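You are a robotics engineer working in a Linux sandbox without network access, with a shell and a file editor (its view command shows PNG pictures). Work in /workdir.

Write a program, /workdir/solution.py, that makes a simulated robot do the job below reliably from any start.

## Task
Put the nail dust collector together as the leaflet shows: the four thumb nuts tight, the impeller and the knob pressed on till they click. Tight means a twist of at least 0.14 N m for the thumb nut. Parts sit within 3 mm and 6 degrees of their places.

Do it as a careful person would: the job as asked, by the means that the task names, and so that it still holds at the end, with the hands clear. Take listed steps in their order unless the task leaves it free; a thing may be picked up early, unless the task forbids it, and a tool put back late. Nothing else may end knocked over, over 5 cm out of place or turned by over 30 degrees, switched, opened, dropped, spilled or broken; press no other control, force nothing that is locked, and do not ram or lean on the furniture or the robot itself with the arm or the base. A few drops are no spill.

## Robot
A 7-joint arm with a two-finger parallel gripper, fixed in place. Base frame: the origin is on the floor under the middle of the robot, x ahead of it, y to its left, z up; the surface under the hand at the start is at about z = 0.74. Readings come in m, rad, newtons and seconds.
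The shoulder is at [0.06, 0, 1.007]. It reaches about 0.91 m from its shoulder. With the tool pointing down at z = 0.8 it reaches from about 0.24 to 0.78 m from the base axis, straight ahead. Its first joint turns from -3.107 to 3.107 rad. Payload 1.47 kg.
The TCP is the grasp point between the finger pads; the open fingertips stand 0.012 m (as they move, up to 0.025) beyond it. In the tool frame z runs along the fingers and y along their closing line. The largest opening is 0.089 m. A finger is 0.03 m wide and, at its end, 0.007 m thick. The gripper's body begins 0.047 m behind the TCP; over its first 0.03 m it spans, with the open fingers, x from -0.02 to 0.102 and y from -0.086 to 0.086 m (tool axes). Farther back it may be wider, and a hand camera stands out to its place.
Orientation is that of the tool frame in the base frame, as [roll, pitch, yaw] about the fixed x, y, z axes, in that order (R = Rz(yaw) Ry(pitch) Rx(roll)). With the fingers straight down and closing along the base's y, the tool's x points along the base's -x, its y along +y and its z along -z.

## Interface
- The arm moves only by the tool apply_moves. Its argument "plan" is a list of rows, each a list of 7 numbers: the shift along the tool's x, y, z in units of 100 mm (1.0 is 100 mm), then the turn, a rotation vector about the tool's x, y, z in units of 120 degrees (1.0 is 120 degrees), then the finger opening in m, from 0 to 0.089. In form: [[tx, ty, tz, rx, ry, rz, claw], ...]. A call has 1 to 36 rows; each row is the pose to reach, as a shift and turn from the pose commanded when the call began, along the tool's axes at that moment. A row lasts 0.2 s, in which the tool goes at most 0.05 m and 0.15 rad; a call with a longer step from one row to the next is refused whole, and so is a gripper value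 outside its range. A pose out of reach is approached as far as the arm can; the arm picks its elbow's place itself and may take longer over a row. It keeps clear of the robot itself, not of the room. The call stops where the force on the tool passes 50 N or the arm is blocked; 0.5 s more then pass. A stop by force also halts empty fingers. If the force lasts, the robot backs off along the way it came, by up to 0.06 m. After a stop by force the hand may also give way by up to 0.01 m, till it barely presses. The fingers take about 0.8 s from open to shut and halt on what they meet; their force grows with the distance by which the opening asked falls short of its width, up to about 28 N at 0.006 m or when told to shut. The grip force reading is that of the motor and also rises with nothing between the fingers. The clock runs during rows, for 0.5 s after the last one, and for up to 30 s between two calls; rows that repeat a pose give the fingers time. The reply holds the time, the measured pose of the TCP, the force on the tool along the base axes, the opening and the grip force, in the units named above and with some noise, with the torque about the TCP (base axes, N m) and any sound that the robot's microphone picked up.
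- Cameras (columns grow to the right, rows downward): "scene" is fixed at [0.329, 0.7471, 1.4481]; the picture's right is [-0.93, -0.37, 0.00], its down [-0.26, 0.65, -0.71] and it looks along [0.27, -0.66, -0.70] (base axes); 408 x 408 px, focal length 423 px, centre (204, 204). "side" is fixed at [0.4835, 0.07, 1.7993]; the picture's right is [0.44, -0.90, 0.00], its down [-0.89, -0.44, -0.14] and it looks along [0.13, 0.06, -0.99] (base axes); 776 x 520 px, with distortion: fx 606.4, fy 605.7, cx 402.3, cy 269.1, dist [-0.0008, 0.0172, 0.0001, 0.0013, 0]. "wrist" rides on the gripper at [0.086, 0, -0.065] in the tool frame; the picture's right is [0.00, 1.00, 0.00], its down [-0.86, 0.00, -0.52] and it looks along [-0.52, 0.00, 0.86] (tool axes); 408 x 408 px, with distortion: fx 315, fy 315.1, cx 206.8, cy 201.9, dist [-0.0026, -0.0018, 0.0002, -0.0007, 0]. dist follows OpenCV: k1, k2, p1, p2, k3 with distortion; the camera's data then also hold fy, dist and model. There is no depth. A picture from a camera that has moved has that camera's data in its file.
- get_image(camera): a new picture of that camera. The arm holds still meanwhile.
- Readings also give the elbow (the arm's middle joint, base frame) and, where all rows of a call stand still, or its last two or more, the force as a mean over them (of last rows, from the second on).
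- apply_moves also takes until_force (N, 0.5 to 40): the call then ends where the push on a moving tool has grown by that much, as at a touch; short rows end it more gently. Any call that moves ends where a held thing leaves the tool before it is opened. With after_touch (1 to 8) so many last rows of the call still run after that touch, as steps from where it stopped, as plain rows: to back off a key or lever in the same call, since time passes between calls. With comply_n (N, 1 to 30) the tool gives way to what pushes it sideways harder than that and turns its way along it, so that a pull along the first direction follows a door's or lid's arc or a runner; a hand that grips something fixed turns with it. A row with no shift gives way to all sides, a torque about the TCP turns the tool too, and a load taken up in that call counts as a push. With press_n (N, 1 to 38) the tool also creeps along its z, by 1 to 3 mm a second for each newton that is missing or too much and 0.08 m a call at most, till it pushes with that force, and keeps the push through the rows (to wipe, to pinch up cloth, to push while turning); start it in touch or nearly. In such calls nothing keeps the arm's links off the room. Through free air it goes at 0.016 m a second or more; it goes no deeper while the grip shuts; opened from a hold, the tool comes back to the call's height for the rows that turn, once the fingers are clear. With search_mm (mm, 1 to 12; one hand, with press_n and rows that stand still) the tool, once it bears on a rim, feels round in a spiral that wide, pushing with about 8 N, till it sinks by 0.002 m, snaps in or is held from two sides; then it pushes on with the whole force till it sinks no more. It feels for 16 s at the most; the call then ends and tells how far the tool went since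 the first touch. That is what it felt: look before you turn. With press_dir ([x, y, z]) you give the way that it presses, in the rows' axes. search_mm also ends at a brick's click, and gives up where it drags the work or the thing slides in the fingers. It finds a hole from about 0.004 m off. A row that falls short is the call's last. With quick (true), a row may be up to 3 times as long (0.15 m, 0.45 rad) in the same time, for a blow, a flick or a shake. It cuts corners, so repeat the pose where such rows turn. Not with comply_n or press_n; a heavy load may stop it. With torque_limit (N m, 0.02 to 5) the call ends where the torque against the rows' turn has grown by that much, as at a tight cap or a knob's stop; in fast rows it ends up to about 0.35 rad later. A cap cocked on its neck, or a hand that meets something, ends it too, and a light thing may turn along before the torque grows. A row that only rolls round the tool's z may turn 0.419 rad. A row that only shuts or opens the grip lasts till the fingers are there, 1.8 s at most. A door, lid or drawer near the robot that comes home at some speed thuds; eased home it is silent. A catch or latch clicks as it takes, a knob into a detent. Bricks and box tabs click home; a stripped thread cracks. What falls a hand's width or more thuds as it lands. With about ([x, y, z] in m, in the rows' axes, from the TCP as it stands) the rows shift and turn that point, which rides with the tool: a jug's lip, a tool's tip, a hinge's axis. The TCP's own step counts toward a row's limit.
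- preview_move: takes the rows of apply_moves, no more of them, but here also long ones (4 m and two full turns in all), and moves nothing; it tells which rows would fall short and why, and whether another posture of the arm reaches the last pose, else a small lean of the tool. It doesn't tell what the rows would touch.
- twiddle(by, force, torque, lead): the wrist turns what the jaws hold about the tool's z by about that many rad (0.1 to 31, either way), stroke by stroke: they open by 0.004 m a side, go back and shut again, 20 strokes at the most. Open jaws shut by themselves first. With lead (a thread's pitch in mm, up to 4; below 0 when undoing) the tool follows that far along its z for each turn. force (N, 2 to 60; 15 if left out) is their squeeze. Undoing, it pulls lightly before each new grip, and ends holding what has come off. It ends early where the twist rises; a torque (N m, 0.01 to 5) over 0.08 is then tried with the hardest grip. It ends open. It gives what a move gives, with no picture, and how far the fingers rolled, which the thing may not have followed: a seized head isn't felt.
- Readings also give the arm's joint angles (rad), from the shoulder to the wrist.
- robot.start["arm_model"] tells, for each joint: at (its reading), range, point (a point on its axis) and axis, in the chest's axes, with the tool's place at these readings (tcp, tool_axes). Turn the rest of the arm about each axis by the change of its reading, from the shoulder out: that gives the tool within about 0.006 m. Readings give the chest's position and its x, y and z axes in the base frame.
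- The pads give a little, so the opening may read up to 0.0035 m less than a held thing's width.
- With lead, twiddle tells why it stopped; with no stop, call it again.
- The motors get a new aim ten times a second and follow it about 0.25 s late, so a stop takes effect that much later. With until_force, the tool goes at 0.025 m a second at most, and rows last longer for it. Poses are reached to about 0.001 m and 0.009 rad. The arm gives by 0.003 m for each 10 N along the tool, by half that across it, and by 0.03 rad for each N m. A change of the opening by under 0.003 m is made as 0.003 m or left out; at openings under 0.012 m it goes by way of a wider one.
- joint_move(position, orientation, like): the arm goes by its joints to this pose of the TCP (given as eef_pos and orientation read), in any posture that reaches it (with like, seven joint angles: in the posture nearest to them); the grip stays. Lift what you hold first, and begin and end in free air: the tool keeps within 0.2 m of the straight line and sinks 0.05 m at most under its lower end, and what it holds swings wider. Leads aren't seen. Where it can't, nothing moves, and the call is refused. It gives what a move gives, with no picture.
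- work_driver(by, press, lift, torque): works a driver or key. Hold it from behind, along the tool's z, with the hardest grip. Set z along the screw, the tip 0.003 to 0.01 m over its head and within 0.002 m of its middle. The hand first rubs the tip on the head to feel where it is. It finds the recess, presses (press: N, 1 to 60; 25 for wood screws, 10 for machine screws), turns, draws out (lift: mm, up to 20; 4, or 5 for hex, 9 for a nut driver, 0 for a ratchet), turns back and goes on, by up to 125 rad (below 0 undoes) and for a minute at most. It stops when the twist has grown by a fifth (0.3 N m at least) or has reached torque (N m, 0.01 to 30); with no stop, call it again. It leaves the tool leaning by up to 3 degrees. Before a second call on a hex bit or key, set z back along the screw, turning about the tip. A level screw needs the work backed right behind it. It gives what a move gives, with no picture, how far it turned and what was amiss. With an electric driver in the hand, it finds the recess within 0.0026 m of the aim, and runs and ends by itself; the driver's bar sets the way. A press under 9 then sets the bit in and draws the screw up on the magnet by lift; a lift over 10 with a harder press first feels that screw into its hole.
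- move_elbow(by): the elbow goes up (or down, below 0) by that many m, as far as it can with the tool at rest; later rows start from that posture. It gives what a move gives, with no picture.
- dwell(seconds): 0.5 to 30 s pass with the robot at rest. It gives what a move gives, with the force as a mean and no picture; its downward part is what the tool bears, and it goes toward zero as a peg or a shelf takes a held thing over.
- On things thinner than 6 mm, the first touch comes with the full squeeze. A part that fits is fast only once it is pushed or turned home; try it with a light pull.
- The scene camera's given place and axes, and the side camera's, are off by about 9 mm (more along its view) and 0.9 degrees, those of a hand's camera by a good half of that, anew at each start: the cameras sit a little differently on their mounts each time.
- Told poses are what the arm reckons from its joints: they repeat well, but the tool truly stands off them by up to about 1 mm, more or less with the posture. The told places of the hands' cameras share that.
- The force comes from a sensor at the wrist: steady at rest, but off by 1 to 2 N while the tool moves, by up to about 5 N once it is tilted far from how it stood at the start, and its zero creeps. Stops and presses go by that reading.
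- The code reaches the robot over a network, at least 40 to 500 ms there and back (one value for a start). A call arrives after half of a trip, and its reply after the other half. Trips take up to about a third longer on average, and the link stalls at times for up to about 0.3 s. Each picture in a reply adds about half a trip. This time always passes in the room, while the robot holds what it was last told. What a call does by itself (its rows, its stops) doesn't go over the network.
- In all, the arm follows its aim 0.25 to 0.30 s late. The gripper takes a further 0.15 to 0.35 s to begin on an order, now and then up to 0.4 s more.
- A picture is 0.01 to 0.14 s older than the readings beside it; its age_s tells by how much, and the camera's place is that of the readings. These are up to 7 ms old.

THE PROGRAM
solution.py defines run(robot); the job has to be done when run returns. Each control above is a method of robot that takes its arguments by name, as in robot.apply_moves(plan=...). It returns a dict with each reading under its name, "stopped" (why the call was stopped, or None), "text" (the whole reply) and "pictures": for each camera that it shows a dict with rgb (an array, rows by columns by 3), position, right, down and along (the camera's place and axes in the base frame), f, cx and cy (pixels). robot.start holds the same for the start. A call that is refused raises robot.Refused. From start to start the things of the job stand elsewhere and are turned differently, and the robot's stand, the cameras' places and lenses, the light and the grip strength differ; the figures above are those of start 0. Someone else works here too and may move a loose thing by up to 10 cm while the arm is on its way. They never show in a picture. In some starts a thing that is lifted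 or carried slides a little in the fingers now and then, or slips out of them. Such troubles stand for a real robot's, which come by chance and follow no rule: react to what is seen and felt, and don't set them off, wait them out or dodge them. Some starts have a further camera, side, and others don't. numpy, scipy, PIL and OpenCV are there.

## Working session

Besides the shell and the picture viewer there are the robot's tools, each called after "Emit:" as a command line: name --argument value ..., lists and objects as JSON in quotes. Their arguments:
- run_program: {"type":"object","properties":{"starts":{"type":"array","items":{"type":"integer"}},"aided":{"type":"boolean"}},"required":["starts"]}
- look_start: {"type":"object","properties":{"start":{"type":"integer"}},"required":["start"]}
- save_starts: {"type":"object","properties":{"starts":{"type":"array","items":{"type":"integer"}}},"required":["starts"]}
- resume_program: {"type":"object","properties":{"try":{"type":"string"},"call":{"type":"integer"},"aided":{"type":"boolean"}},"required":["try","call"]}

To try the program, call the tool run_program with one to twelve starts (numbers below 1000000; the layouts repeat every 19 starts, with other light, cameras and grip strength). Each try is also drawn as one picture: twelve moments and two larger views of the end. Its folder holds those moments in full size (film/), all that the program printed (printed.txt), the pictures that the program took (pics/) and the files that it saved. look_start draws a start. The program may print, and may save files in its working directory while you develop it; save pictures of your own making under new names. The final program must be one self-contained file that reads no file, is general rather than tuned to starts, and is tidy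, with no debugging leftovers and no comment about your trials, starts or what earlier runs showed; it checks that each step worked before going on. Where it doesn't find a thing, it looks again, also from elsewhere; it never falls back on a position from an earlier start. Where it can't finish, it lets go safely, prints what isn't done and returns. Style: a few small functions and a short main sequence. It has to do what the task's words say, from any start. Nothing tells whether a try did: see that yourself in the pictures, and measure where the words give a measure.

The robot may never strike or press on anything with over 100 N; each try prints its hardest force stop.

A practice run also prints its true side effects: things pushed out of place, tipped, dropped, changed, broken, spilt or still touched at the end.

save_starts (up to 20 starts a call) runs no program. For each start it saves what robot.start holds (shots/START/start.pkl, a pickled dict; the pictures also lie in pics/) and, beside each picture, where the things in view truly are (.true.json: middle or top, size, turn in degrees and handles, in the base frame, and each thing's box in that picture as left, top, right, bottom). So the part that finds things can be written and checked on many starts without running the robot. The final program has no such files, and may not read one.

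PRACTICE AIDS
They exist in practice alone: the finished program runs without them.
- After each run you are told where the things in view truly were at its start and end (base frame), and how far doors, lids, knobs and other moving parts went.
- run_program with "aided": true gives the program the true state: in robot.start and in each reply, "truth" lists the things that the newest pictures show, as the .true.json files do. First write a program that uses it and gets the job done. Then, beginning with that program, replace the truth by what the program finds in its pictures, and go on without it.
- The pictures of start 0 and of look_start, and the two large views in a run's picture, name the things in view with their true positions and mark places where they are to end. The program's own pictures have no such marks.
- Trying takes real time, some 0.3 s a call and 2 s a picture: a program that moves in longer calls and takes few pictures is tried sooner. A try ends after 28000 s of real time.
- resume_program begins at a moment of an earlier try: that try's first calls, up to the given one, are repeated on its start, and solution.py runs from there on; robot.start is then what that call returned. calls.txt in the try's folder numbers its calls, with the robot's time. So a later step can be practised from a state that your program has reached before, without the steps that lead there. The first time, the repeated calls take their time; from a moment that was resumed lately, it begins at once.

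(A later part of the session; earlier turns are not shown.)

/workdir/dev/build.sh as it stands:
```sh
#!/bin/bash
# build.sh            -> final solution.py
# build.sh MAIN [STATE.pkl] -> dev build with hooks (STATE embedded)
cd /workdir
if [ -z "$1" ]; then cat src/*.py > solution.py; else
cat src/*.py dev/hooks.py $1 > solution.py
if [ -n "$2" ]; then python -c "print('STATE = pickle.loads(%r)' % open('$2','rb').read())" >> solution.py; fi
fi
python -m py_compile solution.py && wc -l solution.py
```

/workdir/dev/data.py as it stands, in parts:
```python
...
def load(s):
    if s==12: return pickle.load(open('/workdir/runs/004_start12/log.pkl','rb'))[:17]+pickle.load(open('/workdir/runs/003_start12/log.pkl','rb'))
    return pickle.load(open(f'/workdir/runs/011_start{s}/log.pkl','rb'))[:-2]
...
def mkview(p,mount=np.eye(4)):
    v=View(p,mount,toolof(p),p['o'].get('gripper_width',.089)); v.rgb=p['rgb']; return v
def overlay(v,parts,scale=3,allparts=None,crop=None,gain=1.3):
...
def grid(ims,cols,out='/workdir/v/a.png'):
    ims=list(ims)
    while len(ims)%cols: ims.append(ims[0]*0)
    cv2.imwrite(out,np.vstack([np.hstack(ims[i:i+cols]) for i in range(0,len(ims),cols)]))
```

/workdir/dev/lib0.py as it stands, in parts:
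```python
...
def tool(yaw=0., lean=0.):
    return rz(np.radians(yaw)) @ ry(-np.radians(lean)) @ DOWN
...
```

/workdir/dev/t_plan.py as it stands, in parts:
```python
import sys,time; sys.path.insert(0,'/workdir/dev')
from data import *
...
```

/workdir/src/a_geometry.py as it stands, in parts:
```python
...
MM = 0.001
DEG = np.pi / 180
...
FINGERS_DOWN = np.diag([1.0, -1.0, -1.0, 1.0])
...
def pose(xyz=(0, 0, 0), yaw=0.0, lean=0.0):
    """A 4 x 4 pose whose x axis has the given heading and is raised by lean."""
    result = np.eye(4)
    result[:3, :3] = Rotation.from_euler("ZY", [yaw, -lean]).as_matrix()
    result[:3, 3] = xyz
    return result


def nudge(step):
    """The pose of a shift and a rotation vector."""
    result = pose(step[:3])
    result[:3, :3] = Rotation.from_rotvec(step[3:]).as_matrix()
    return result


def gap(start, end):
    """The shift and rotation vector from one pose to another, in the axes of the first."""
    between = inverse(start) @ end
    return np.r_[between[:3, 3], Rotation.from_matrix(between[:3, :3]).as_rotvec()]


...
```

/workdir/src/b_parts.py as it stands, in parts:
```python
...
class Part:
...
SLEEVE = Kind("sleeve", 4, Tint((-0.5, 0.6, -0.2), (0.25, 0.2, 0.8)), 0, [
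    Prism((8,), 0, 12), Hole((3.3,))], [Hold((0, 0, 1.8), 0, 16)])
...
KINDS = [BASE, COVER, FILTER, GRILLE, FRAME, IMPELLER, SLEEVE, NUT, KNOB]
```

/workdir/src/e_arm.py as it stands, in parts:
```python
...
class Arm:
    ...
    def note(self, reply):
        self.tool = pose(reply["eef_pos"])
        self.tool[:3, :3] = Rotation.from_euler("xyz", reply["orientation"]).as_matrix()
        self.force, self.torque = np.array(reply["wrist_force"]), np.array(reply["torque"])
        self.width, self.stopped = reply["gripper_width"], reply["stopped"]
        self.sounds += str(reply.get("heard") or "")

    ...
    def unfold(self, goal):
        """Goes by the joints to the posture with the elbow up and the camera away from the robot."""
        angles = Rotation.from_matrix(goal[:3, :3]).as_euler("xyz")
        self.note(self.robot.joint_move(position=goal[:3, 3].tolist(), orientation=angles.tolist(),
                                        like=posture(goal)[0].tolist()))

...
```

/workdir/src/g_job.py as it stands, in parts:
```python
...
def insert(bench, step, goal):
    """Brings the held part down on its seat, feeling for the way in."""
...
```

Emit:
run_program --starts '[2]' --aided true

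```text
start 2: the program ran to its end; ended at 295 s after 172 calls; force stops 0; side effects: dc fan is still touched; picture: runs/012_start2/film.png
truly, at the start (base frame, m): damper sleeve middle [0.631, 0.374, 0.754], turned 79.0 degrees; damper sleeve middle [0.638, 0.342, 0.754], turned -90.0 degrees; damper sleeve middle [0.642, 0.208, 0.754], turned -87.0 degrees; damper sleeve middle [0.638, 0.252, 0.754], turned -90.0 degrees; fan frame middle [0.614, 0.622, 0.76], turned -48.0 degrees; collector cover middle [0.778, 0.537, 0.799], turned -90.0 degrees; pleated filter middle [0.761, 0.072, 0.758], turned 118.0 degrees; intake grille middle [0.575, 0.057, 0.758], turned -5.0 degrees; thumb nut middle [0.583, 0.387, 0.754], turned -90.0 degrees; thumb nut middle [0.583, 0.342, 0.754], turned -90.0 degrees; thumb nut middle [0.583, 0.297, 0.754], turned -90.0 degrees; thumb nut middle [0.587, 0.159, 0.754], turned 123.0 degrees; impeller middle [0.593, 0.457, 0.761], turned -90.0 degrees; speed knob middle [0.632, 0.162, 0.756], turned -134.0 degrees
truly, at the end (base frame, m): damper sleeve middle [0.809, 0.361, 0.774], turned 43.0 degrees; damper sleeve middle [0.81, 0.279, 0.774], turned -165.0 degrees; damper sleeve middle [0.727, 0.28, 0.774], turned -148.0 degrees; damper sleeve middle [0.727, 0.362, 0.774], turned -150.0 degrees; fan frame middle [0.773, 0.32, 0.845], turned -97.0 degrees; collector cover middle [0.778, 0.537, 0.799], turned -90.0 degrees; pleated filter middle [0.761, 0.072, 0.758], turned 118.0 degrees; intake grille middle [0.575, 0.057, 0.758], turned -5.0 degrees; thumb nut middle [0.583, 0.387, 0.754], turned -90.0 degrees; thumb nut middle [0.583, 0.342, 0.754], turned -90.0 degrees; thumb nut middle [0.583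, 0.297, 0.754], turned -90.0 degrees; thumb nut middle [0.587, 0.159, 0.754], turned 123.0 degrees; impeller middle [0.593, 0.457, 0.761], turned -90.0 degrees; speed knob middle [0.632, 0.162, 0.756], turned -134.0 degrees; collector base middle [0.768, 0.302, 0.782], turned -90.0 degrees; collector work board middle [0.703, 0.302, 0.744], turned -90.0 degrees
 real=193
   fit#9 sleev 0.91 d=[0.1, 0.0, -0.0] r=[0.0, 0.0, 0.0] at=[0.639, 0.3426, 0.7539] truth[0.638, 0.342, 0.754] y-90.0 t0
   fit#10 sleev 0.88 d=[-1.0, -0.2, 0.7] r=[-0.0, -0.8, 0.0] at=[0.8098, 0.2793, 0.8348] truth[0.809, 0.279, 0.835] y-165.0 t0
   fit#10 base 0.98 d=[-0.1, -0.2, 0.0] r=[0.0, 0.0, 0.0] at=[0.7688, 0.3025, 0.7817] truth[0.768, 0.302, 0.782] y-90.0 t0
== 1 call 87 t=166.7 real=262
   fit#11 sleev 0.92 d=[0.1, -0.4, -0.0] r=[0.0, 0.0, 0.0] at=[0.6391, 0.2523, 0.7539] truth[0.638, 0.252, 0.754] y-90.0 t0
   fit#12 sleev 0.95 d=[0.2, -0.1, 0.8] r=[-0.0, -0.3, 0.0] at=[0.7281, 0.3622, 0.8346] truth[0.728, 0.362, 0.835] y-150.0 t1
   fit#12 base 0.99 d=[-0.2, -0.0, 0.1] r=[0.0, 0.0, 0.0] at=[0.7686, 0.3024, 0.7818] truth[0.768, 0.302, 0.782] y-90.0 t0
== 2 call 110 t=205.9 real=323
   fit#13 sleev 0.89 d=[-0.1, 0.0, -0.0] r=[0.0, 0.0, 0.0] at=[0.6429, 0.2087, 0.7539] truth[0.642, 0.208, 0.754] y-87.0 t0
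   fit#14 sleev 0.92 d=[-1.8, -0.3, 0.3] r=[-0.0, -0.1, 0.0] at=[0.7264, 0.2786, 0.8356] truth[0.726, 0.279, 0.836] y-148.0 t0
   fit#14 base 0.90 d=[-0.0, -0.0, 0.2] r=[0.0, 0.0, -0.0] at=[0.7686, 0.3024, 0.782] truth[0.768, 0.302, 0.782] y-90.0 t0
== 3 call 157 t=268.5 real=427
   fit#15 fan f 0.95 d=[0.0, -0.1, -0.3] r=[0.7, 0.1, -0.0] at=[0.6148, 0.6224, 0.7597] truth[0.614, 0.622, 0.76] y-48.0 t0
   fit#16 fan f 0.36 d=[2.9, 0.4, -1.0] r=[0.2, 0.7, -0.2] at=[0.7707, 0.3198, 0.8444] truth[0.773, 0.32, 0.845] y-97.0 t2
Traceback (most recent call last):
  File "solution.py", line 999, in dev_main
    assemble(bench, step); dump(bench, i)
    ~~~~~~~~^^^^^^^^^^^^^
  File "solution.py", line 934, in assemble
    seated = insert(bench, step, goal)
  File "solution.py", line 899, in insert
    check_grip(bench, view)
    ~~~~~~~~~~^^^^^^^^^^^^^
  File "solution.py", line 839, in check_grip
    raise Trouble(f"the {part.kind.name} has shifted in the fingers")
<run_path>.Trouble: the fan frame has shifted in the fingers
Traceback (most recent call last):
  File "solution.py", line 999, in dev_main
    assemble(bench, step); dump(bench, i)
    ~~~~~~~~^^^^^^^^^^^^^
  File "solution.py", line 934, in assemble
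    seated = insert(bench, step, goal)
  File "solution.py", line 899, in insert
    check_grip(bench, view)
    ~~~~~~~~~~^^^^^^^^^^^^^
  File "solution.py", line 839, in check_grip
    raise Trouble(f"the {part.kind.name} has shifted in the fingers")
<run_path>.Trouble: the fan frame has shifted in the fingers

end call 172 real 462
```

```bash
cd /workdir && rm -f v/a.png; head -8 runs/012_start2/printed.txt | cut -c1-250; sed -n '122,172p' runs/012_start2/calls.log | sed -E 's/ q=\[[^]]*\]//; s/the force on the tool changed.*/TOUCH/; s/ T=\[[^]]*\]//; s/apply //' | cut -c1-175
cat > dev/fits.py <<'E'
import sys; sys.path.insert(0,'/workdir/dev')
from data import *
run=sys.argv[1]; L=pickle.load(open(run+'/log.pkl','rb')); N={k.name:k for k in KINDS}
st=sorted(glob.glob(run+'/state_*.pkl')) or [sys.argv[5]]
M=pickle.load(open(st[0],'rb'))['mount']
sc=float(sys.argv[4]) if len(sys.argv)>4 else 1.8
ims=[]
for i in eval(sys.argv[2]):
    F=L[i].get('fits',[]); F=[f for j,f in enumerate(F) if not any(g[0]==f[0] for g in F[j+1:])]
    im=overlay(mkview(L[i],M),[Part(N[n],T) for n,T in F],sc); cv2.putText(im,f"{i} {L[i]['name']}",(3,im.shape[0]-5),0,.5,(0,255,255)); ims.append(im)
grid(ims,int(sys.argv[3]))
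E
python dev/fits.py runs/012_start2 "[14,16]" 2
```

```text
[[0.545, -0.0525, 0.748], [0.875, 0.6375, 0.748]] ['bas', 'cov', 'fil', 'gri', 'fan', 'imp', 'sle', 'sle', 'sle', 'sle', 'thu', 'thu', 'thu', 'thu', 'kno'] [-2.9  5.6  1.7  6.9 -9.7  4.8]
== r call 17 t=38.2 real=58
   fit#7 sleev 0.92 d=[-0.0, 0.0, -0.0] r=[0.0, 0.0, 0.0] at=[0.6319, 0.3746, 0.7539] truth[0.631, 0.374, 0.754] y79.0 t0
   fit#8 sleev 0.98 d=[-0.5, -0.2, 0.5] r=[-0.0, -0.6, 0.0] at=[0.81, 0.3613, 0.8352] truth[0.809, 0.361, 0.836] y20.0 t0
   fit#8 base 0.99 d=[-0.1, -0.2, 0.0] r=[0.0, 0.0, 0.0] at=[0.7688, 0.3027, 0.7817] truth[0.768, 0.302, 0.782] y-90.0 t0
== 0 call 64 t=127.0 real=193
   fit#9 sleev 0.91 d=[0.1, 0.0, -0.0] r=[0.0, 0.0, 0.0] at=[0.639, 0.3426, 0.7539] truth[0.638, 0.342, 0.754] y-90.0 t0
   fit#10 sleev 0.88 d=[-1.0, -0.2, 0.7] r=[-0.0, -0.8, 0.0] at=[0.8098, 0.2793, 0.8348] truth[0.809, 0.279, 0.835] y-165.0 t0
122 {'plan': 8} t=225.2 p=[0.6426, 0.2095, 0.8934] o=[-3.14, -0.176, 1.309] F=[0.1, -0.3, -0.3] w=0.0151 
123 {'plan': 13} t=228.5 p=[0.7276, 0.2799, 0.8918] o=[3.142, -0.175, 0.263] F=[0.2, -0.5, -0.2] w=0.0151 
124 {'plan': 3} t=229.8 p=[0.7288, 0.279, 0.8593] o=[3.142, -0.176, 0.263] F=[0.3, -0.6, 0.5] w=0.0151 
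125 PIC 14
126 {'plan': 1} t=231.3 p=[0.7294, 0.2791, 0.8467] o=[3.142, -0.175, 0.263] F=[0.2, -0.1, 0.1] w=0.0151 
127 {'plan': 1} t=232.2 p=[0.7302, 0.28, 0.8477] o=[-3.14, -0.175, 0.263] F=[0.0, -0.2, 0.1] w=0.0151 
128 {'plan': 1} t=233.2 p=[0.7291, 0.2791, 0.8474] o=[3.142, -0.175, 0.263] F=[0.1, -0.1, -0.1] w=0.0151 
129 {'plan': 1} t=234.1 p=[0.7301, 0.2799, 0.8466] o=[-3.14, -0.175, 0.263] F=[0.2, -0.4, 0.0] w=0.0151 
130 {'plan': 20, 'until_force': 3} t=235.7 p=[0.7299, 0.2798, 0.8438] o=[3.142, -0.175, 0.263] F=[-0.5, -0.5, 0.1] w=0.0151 stopped in row 4: TOUCH
131 {'plan': 1} t=236.6 p=[0.7299, 0.2798, 0.846] o=[-3.14, -0.175, 0.263] F=[0.3, -0.4, 0.2] w=0.0151 
132 {'plan': 1} t=237.5 p=[0.7306, 0.2788, 0.847] o=[3.136, -0.187, 0.265] F=[-0.1, -0.4, 0.2] w=0.0151 
133 {'plan': 1} t=238.6 p=[0.7297, 0.2801, 0.8474] o=[-3.138, -0.171, 0.255] F=[0.4, -0.2, 0.0] w=0.0151 
134 {'plan': 1} t=239.5 p=[0.731, 0.2793, 0.8475] o=[-3.141, -0.173, 0.264] F=[0.1, -0.7, 0.1] w=0.0151 
135 {'plan': 1} t=240.5 p=[0.7305, 0.2792, 0.8473] o=[3.138, -0.183, 0.265] F=[0.2, -0.2, 0.1] w=0.0151 
136 {'plan': 20, 'until_force': 3} t=241.9 p=[0.7297, 0.2794, 0.8442] o=[3.138, -0.182, 0.265] F=[0.0, -0.3, 0.3] w=0.0151 stopped in row 4: TOUCH
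137 {'plan': 1} t=242.9 p=[0.73, 0.2795, 0.8465] o=[3.138, -0.183, 0.265] F=[0.3, -0.2, 0.2] w=0.0151 
138 {'plan': 1} t=243.8 p=[0.7306, 0.281, 0.8474] o=[-3.138, -0.173, 0.263] F=[0.0, -0.4, -0.4] w=0.0151 
139 {'plan': 1} t=244.7 p=[0.7302, 0.2797, 0.8473] o=[-3.138, -0.173, 0.263] F=[0.0, -0.7, -0.3] w=0.0151 
140 {'plan': 1} t=245.7 p=[0.73, 0.28, 0.8471] o=[3.135, -0.175, 0.265] F=[0.1, -0.4, -0.1] w=0.0151 
141 {'plan': 1} t=246.6 p=[0.73, 0.2802, 0.8472] o=[3.138, -0.184, 0.257] F=[0.4, -0.4, -0.3] w=0.0151 
142 {'plan': 20, 'until_force': 3} t=248.0 p=[0.7296, 0.28, 0.8438] o=[3.138, -0.182, 0.257] F=[-0.5, -0.5, 0.4] w=0.0151 stopped in row 4: TOUCH
143 {'plan': 1} t=249.0 p=[0.7299, 0.2799, 0.8461] o=[3.138, -0.184, 0.257] F=[0.2, -0.6, -0.2] w=0.0151 
144 {'plan': 1} t=249.9 p=[0.7294, 0.2808, 0.8469] o=[-3.138, -0.173, 0.263] F=[0.2, -0.3, -0.5] w=0.0151 
145 {'plan': 1} t=250.8 p=[0.73, 0.2798, 0.8478] o=[-3.138, -0.173, 0.263] F=[0.0, -0.2, -0.4] w=0.0151 
146 {'plan': 1} t=251.8 p=[0.7292, 0.2794, 0.8475] o=[3.138, -0.185, 0.264] F=[0.2, -0.6, 0.2] w=0.0151 
147 {'plan': 1} t=252.7 p=[0.7292, 0.2805, 0.8469] o=[-3.138, -0.173, 0.264] F=[0.4, -0.5, 0.6] w=0.0151 
148 {'plan': 20, 'until_force': 3} t=254.2 p=[0.7292, 0.2807, 0.8439] o=[-3.14, -0.173, 0.264] F=[-0.1, -0.9, 0.0] w=0.0151 stopped in row 4: TOUCH
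149 {'plan': 1} t=255.1 p=[0.7292, 0.2806, 0.8461] o=[-3.138, -0.173, 0.264] F=[0.2, -0.3, -0.2] w=0.0151 
150 {'plan': 1} t=256.1 p=[0.7288, 0.279, 0.8468] o=[3.135, -0.176, 0.257] F=[0.4, -0.4, -0.1] w=0.0151 
151 {'plan': 1} t=257.0 p=[0.7299, 0.2801, 0.8483] o=[-3.138, -0.173, 0.264] F=[0.0, -0.4, -0.3] w=0.0151 
152 {'plan': 1} t=258.0 p=[0.7288, 0.2793, 0.8468] o=[-3.14, -0.173, 0.264] F=[0.0, -0.5, 0.1] w=0.0151 
153 {'plan': 1} t=258.9 p=[0.7289, 0.2793, 0.8472] o=[3.138, -0.185, 0.263] F=[0.4, -0.4, -0.1] w=0.0151 
154 {'plan': 20, 'until_force': 3} t=263.6 p=[0.7287, 0.2798, 0.8078] o=[-3.14, -0.174, 0.264] F=[-0.3, -0.7, 0.1] w=0.0169 
155 {'plan': 6, 'until_force': 3} t=265.5 p=[0.729, 0.2797, 0.7971] o=[-3.14, -0.174, 0.264] F=[-0.3, -0.4, 1.4] w=0.0169 
156 {'plan': 1} t=266.7 p=[0.729, 0.2798, 0.7958] o=[-3.14, -0.173, 0.264] F=[0.1, -0.3, -0.1] w=0.0255 mean force: [0.02, -0.32, 0.63]
157 {'plan': 5} t=268.5 p=[0.7292, 0.2803, 0.8262] o=[-3.138, -0.173, 0.264] F=[0.0, -0.4, 0.3] w=0.0255 
158 {'plan': 5} t=270.3 p=[0.7287, 0.2798, 0.8931] o=[-3.138, -0.175, 0.26] F=[0.1, -0.2, -0.3] w=0.0889 
159 {'plan': 16} t=274.2 p=[0.6411, 0.589, 0.8983] o=[3.117, -0.555, 0.735] F=[0.3, -0.4, -0.2] w=0.0889 
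160 PIC 15
161 {'plan': 1} t=276.3 p=[0.6415, 0.5888, 0.8978] o=[3.117, -0.555, 0.74] F=[0.5, -0.9, -0.1] w=0.0151 mean force: [0.35, -0.63, 0.05]
162 {'plan': 6} t=278.6 p=[0.6405, 0.5878, 0.8093] o=[3.136, -0.562, 0.73] F=[0.3, -0.4, 0.2] w=0.0148 
163 {'plan': 1} t=279.5 p=[0.6416, 0.5883, 0.8091] o=[3.136, -0.562, 0.73] F=[0.2, -0.3, 0.3] w=0.0148 
164 {'plan': 1} t=280.4 p=[0.6417, 0.5883, 0.8091] o=[3.136, -0.562, 0.73] F=[0.2, -0.3, 0.3] w=0.0148 
165 {'plan': 1} t=281.4 p=[0.6406, 0.5878, 0.8089] o=[3.136, -0.562, 0.73] F=[0.2, -0.4, -0.1] w=0.0148 
166 {'plan': 1} t=282.3 p=[0.641, 0.5884, 0.8097] o=[3.14, -0.553, 0.728] F=[0.2, -0.6, 0.0] w=0.0148 
167 {'plan': 7, 'until_force': 5} t=284.6 p=[0.6417, 0.588, 0.7828] o=[3.136, -0.56, 0.721] F=[-0.1, -0.4, 0.0] w=0.0151 
168 {'plan': 1} t=286.2 p=[0.6417, 0.588, 0.7828] o=[3.135, -0.56, 0.723] F=[-0.1, -0.3, 0.1] w=0.0073 mean force: [-0.1, -0.24, 0.08]
169 {'plan': 8} t=288.8 p=[0.6417, 0.5877, 0.8991] o=[3.135, -0.56, 0.723] F=[0.0, -0.4, -1.0] w=0.0073 
170 {'plan': 17} t=293.0 p=[0.7664, 0.2778, 0.8989] o=[-3.14, -0.56, 0.005] F=[0.1, -0.4, -0.4] w=0.0073 
171 {'plan': 3} t=294.3 p=[0.7656, 0.277, 0.8653] o=[3.141, -0.559, -0.004] F=[0.4, -0.6, -0.5] w=0.0073 
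172 PIC 16
```

View /workdir/v/a.png

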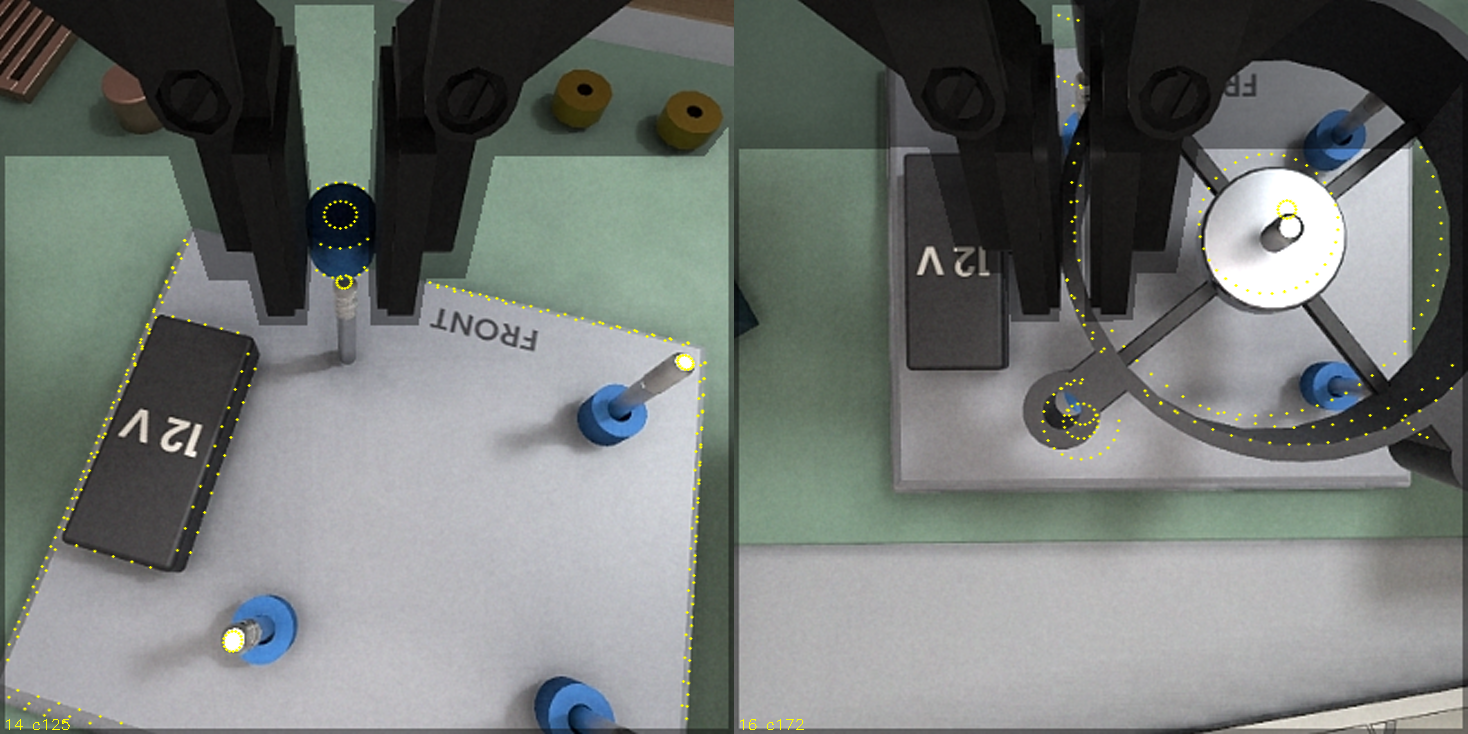

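```bash
cd /workdir && sed -n '124,154p' runs/012_start2/calls.log | grep -o "^[0-9]* \|q=\[[^]]*\]" | paste - - | head -24; cat > dev/m2.py <<'E'
def dev_main(bench):
    arm = bench.arm; r = SPY
    T = pose((.70, .2, .95), .26, 10 * DEG) @ FINGERS_DOWN
    arm.unfold(T)
    cmd = arm.tool.copy()
    def go(d, n=1, hold=0, **kw):
        nonlocal cmd
        new = pose(np.multiply(d, MM)) @ cmd
        rows = [[*map(float, gap(cmd, p) / np.repeat([.1, 120 * DEG], 3)), .089] for p in [cmd @ nudge(gap(cmd, new) * k / n) for k in range(1, n + 1)] + [new] * hold]
        arm.note(r.apply_moves(plan=rows, **kw)); cmd = new
        print(d, n, hold, np.round((arm.tool - cmd)[:3, 3] * 1000, 1), np.round(gap(cmd, arm.tool)[3:] * 1000).astype(int), r.last['joint angles'])
    go((0,0,-10), 2); go((0,0,-10), 2); go((0,0,0)); go((0,0,-5))
    for d in (.2, .2, .2, -.2, -.2, -.2, 1, -1): go((d, 0, 0))
    for d in (.2, .2, .2, -.2, -.2, -.2, 1, -1): go((0, d, 0))
    go((0,0,-5)); go((0,0,5)); go((0,0,-5)); go((.3,.3,-5)); go((-.3,-.3,-5)); go((0,0,-5), 1, 5); go((0,0,-10), 5, until_force=3); go((0,0,-10), 5, until_force=3)
E
dev/build.sh dev/m2.py
```

```text
124 	q=[0.353, 0.895, 0.086, 1.072, -0.106, 1.004, 0.187]
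125 	126 
q=[0.353, 0.911, 0.086, 1.08, -0.108, 0.981, 0.188]	127 
q=[0.353, 0.915, 0.086, 1.07, -0.108, 0.986, 0.187]	128 
q=[0.353, 0.909, 0.086, 1.082, -0.108, 0.981, 0.188]	129 
q=[0.354, 0.916, 0.086, 1.072, -0.108, 0.983, 0.188]	130 
q=[0.354, 0.92, 0.084, 1.073, -0.108, 0.981, 0.188]	131 
q=[0.354, 0.916, 0.084, 1.073, -0.108, 0.983, 0.188]	132 
q=[0.356, 0.904, 0.08, 1.094, -0.113, 0.963, 0.192]	133 
q=[0.354, 0.918, 0.084, 1.065, -0.105, 0.993, 0.195]	134 
q=[0.354, 0.922, 0.084, 1.059, -0.108, 0.993, 0.187]	135 
q=[0.354, 0.908, 0.082, 1.087, -0.112, 0.969, 0.19]	136 
q=[0.356, 0.911, 0.082, 1.091, -0.112, 0.963, 0.19]	137 
q=[0.356, 0.908, 0.082, 1.091, -0.112, 0.967, 0.19]	138 
q=[0.354, 0.923, 0.086, 1.058, -0.106, 0.995, 0.187]	139 
q=[0.353, 0.918, 0.086, 1.066, -0.106, 0.99, 0.185]	140 
q=[0.358, 0.916, 0.08, 1.07, -0.112, 0.988, 0.19]	141 
q=[0.358, 0.908, 0.079, 1.089, -0.112, 0.969, 0.201]	142 
q=[0.358, 0.911, 0.079, 1.091, -0.112, 0.963, 0.201]	143 
q=[0.358, 0.908, 0.079, 1.091, -0.112, 0.965, 0.201]	144 
q=[0.354, 0.918, 0.086, 1.068, -0.106, 0.988, 0.187]	145 
q=[0.353, 0.916, 0.086, 1.066, -0.106, 0.99, 0.185]	146 
q=[0.356, 0.901, 0.08, 1.1, -0.112, 0.963, 0.192]	147 
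q=[0.354, 0.916, 0.086, 1.072, -0.106, 0.986, 0.188]	148 
1008 solution.py
```

Emit:
run_program --starts '[2]'

```text
start 2: the program ran to its end; ended at 33 s after 29 calls; force stops 0; side effects: none; picture: runs/013_start2/film.png
truly, at the start (base frame, m): damper sleeve middle [0.631, 0.374, 0.754], turned 79.0 degrees; damper sleeve middle [0.638, 0.342, 0.754], turned -90.0 degrees; damper sleeve middle [0.642, 0.208, 0.754], turned -87.0 degrees; damper sleeve middle [0.638, 0.252, 0.754], turned -90.0 degrees; fan frame middle [0.614, 0.622, 0.76], turned -48.0 degrees; collector cover middle [0.778, 0.537, 0.799], turned -90.0 degrees; pleated filter middle [0.761, 0.072, 0.758], turned 118.0 degrees; intake grille middle [0.575, 0.057, 0.758], turned -5.0 degrees; thumb nut middle [0.583, 0.387, 0.754], turned -90.0 degrees; thumb nut middle [0.583, 0.342, 0.754], turned -90.0 degrees; thumb nut middle [0.583, 0.297, 0.754], turned -90.0 degrees; thumb nut middle [0.587, 0.159, 0.754], turned 123.0 degrees; impeller middle [0.593, 0.457, 0.761], turned -90.0 degrees; speed knob middle [0.632, 0.162, 0.756], turned -134.0 degrees
truly, at the end (base frame, m): damper sleeve middle [0.631, 0.374, 0.754], turned 79.0 degrees; damper sleeve middle [0.638, 0.342, 0.754], turned -90.0 degrees; damper sleeve middle [0.642, 0.208, 0.754], turned -87.0 degrees; damper sleeve middle [0.638, 0.252, 0.754], turned -90.0 degrees; fan frame middle [0.614, 0.622, 0.76], turned -48.0 degrees; collector cover middle [0.778, 0.537, 0.799], turned -90.0 degrees; pleated filter middle [0.761, 0.072, 0.758], turned 118.0 degrees; intake grille middle [0.575, 0.057, 0.758], turned -5.0 degrees; thumb nut middle [0.583, 0.387, 0.754], turned -90.0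 degrees; thumb nut middle [0.583, 0.342, 0.754], turned -90.0 degrees; thumb nut middle [0.583, 0.297, 0.754], turned -90.0 degrees; thumb nut middle [0.587, 0.159, 0.754], turned 123.0 degrees; impeller middle [0.593, 0.457, 0.761], turned -90.0 degrees; speed knob middle [0.632, 0.162, 0.756], turned -134.0 degrees; collector base middle [0.768, 0.302, 0.782], turned -90.0 degrees; collector work board middle [0.703, 0.302, 0.744], turned -90.0 degrees
 1.372, -0.028, 1.004, 0.061]
(0, 0, 0) 1 0 [ 0.2 -0.8  0.7] [ 1 -2  4] [0.286, 0.593, 0.026, 1.372, -0.028, 1.004, 0.063]
(0, 0, -5) 1 0 [ 0.5 -0.9  0.7] [ 1 -2  4] [0.286, 0.599, 0.026, 1.379, -0.028, 0.991, 0.063]
(0.2, 0, 0) 1 0 [ 0.3 -0.8  0.9] [ 1 -2  4] [0.286, 0.599, 0.026, 1.381, -0.028, 0.991, 0.063]
(0.2, 0, 0) 1 0 [ 0.1 -0.8  0.8] [ 1 -2  4] [0.286, 0.599, 0.026, 1.381, -0.028, 0.991, 0.063]
(0.2, 0, 0) 1 0 [-0.1 -0.8  0.8] [ 1 -2  4] [0.286, 0.599, 0.026, 1.381, -0.028, 0.991, 0.063]
(-0.2, 0, 0) 1 0 [ 0.1 -0.8  0.8] [ 1 -2  4] [0.286, 0.599, 0.026, 1.381, -0.028, 0.991, 0.063]
(-0.2, 0, 0) 1 0 [ 0.3 -0.8  0.9] [ 1 -2  4] [0.286, 0.599, 0.026, 1.381, -0.028, 0.991, 0.063]
(-0.2, 0, 0) 1 0 [ 0.5 -0.8  0.8] [ 1 -2  4] [0.286, 0.599, 0.026, 1.381, -0.028, 0.991, 0.063]
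(1, 0, 0) 1 0 [ 0.1 -0.5  0.8] [ 1 -2  4] [0.286, 0.602, 0.026, 1.374, -0.03, 0.993, 0.063]
(-1, 0, 0) 1 0 [ 0.3 -0.8  0.8] [ 1 -2  4] [0.286, 0.599, 0.026, 1.381, -0.028, 0.991, 0.063]
(0, 0.2, 0) 1 0 [ 0.3 -1.   0.8] [ 1 -2  4] [0.286, 0.599, 0.026, 1.381, -0.028, 0.991, 0.063]
(0, 0.2, 0) 1 0 [ 0.4 -1.2  0.8] [ 1 -2  4] [0.286, 0.599, 0.026, 1.381, -0.028, 0.991, 0.063]
(0, 0.2, 0) 1 0 [-0.2 -0.6  0.5] [ 1 -2  4] [0.288, 0.597, 0.026, 1.382, -0.03, 0.99, 0.065]
(0, -0.2, 0) 1 0 [-0.2 -0.5  0.6] [ 1 -2  4] [0.288, 0.597, 0.026, 1.381, -0.03, 0.99, 0.065]
(0, -0.2, 0) 1 0 [ 0.4 -1.1  0.6] [ 1 -2  4] [0.286, 0.599, 0.026, 1.381, -0.028, 0.991, 0.063]
(0, -0.2, 0) 1 0 [ 0.3 -0.7  0.6] [ 1 -2  4] [0.286, 0.599, 0.026, 1.381, -0.03, 0.991, 0.063]
(0, 1, 0) 1 0 [-0.2 -0.7  0.6] [ 1 -2  4] [0.288, 0.597, 0.026, 1.382, -0.03, 0.99, 0.065]
(0, -1, 0) 1 0 [ 0.3 -0.7  0.9] [ 1 -2  4] [0.286, 0.599, 0.026, 1.381, -0.028, 0.991, 0.063]
(0, 0, -5) 1 0 [-0.2 -1.   0.9] [ 1 -2  4] [0.286, 0.599, 0.026, 1.393, -0.03, 0.977, 0.063]
(0, 0, 5) 1 0 [-0.2 -0.5  0.9] [1 0 4] [0.286, 0.595, 0.026, 1.382, -0.03, 0.99, 0.063]
(0, 0, -5) 1 0 [ 0.1 -0.6  0.6] [ 1 -2  4] [0.286, 0.6, 0.026, 1.389, -0.03, 0.979, 0.063]
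(0.3, 0.3, -5) 1 0 [-0.3 -0.8  0.6] [ 1 -2  4] [0.286, 0.606, 0.026, 1.398, -0.03, 0.967, 0.063]
(-0.3, -0.3, -5) 1 0 [ 0.  -0.6  0.4] [ 1 -2  4] [0.286, 0.611, 0.026, 1.403, -0.03, 0.955, 0.065]
(0, 0, -5) 1 5 [ 0.3 -0.5  0.8] [ 1 -2  4] [0.286, 0.614, 0.026, 1.412, -0.03, 0.942, 0.065]
(0, 0, -10) 5 0 [-0.1 -0.5  0.7] [ 1 -2  4] [0.286, 0.623, 0.026, 1.428, -0.031, 0.918, 0.065]
(0, 0, -10) 5 0 [ 0.4 -0.4  0.5] [ 1 -2  4] [0.286, 0.635, 0.026, 1.436, -0.031, 0.897, 0.066]
end call 29 real 42
```

```bash
cd /workdir && rm -f v/a.png
cat > /tmp/t8.py <<'E'
import sys; sys.path.insert(0,'dev')
from data import *
L=pickle.load(open('runs/012_start2/log.pkl','rb')); M=pickle.load(open('runs/012_start2/state_r.pkl','rb'))['mount']
grid([overlay(mkview(L[i],M),[Part(SLEEVE,L[i]['fits'][0][1])],5,None,380,2.2) for i in (8,10,12,14)],4)
E
python /tmp/t8.py
```

```text
(no output)
```

View /workdir/v/a.png

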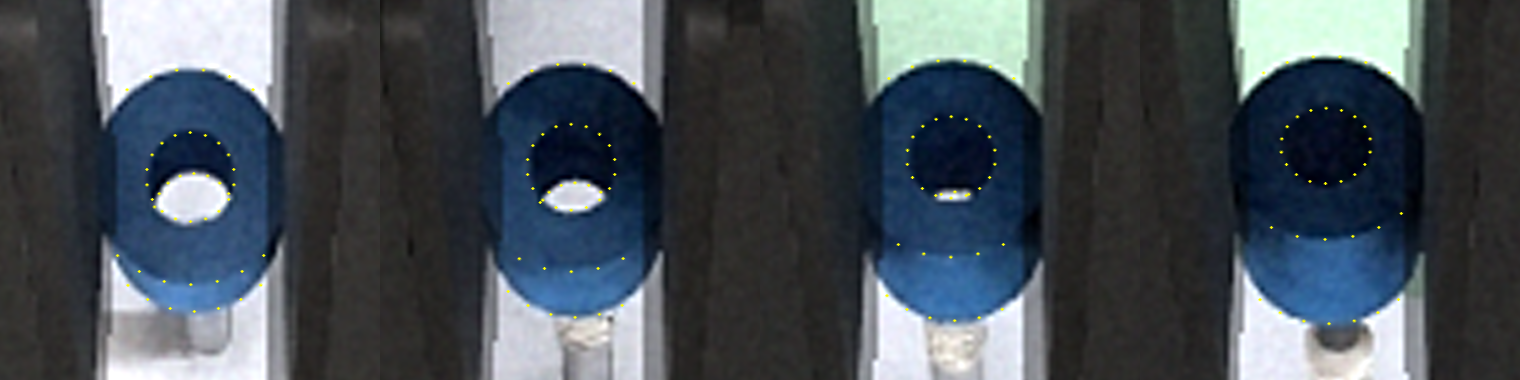

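```bash
cd /workdir && ls && ls dev src runs && cat dev/build.sh && wc -l src/*.py
```

```text
__pycache__
dev
pics
runs
shots
solution.py
src
start0
v
dev:
arm0.py
build.sh
c12.npy
cal0.py
data.py
fits.py
hooks.py
layouts.py
lib0.py
m1.py
m2.py
ortho.py
rims.py
rims2.py
sheet.py
t_detect.py
t_plan.py

runs:
002_start2
003_start12
004_start12
005_start12
006_start12
007_start12
008_start12
009_start12
010_start12
011_start10
011_start13
011_start17
011_start2
011_start3
011_start6
012_start2
013_start2

src:
a_geometry.py
b_parts.py
c_hand.py
d_vision.py
e_arm.py
f_plan.py
g_job.py
#!/bin/bash
# build.sh            -> final solution.py
# build.sh MAIN [STATE.pkl] -> dev build with hooks (STATE embedded)
cd /workdir
if [ -z "$1" ]; then cat src/*.py > solution.py; else
cat src/*.py dev/hooks.py $1 > solution.py
if [ -n "$2" ]; then python -c "print('STATE = pickle.loads(%r)' % open('$2','rb').read())" >> solution.py; fi
fi
python -m py_compile solution.py && wc -l solution.py
   73 src/a_geometry.py
  156 src/b_parts.py
   65 src/c_hand.py
  203 src/d_vision.py
   88 src/e_arm.py
   87 src/f_plan.py
  265 src/g_job.py
  937 total
```

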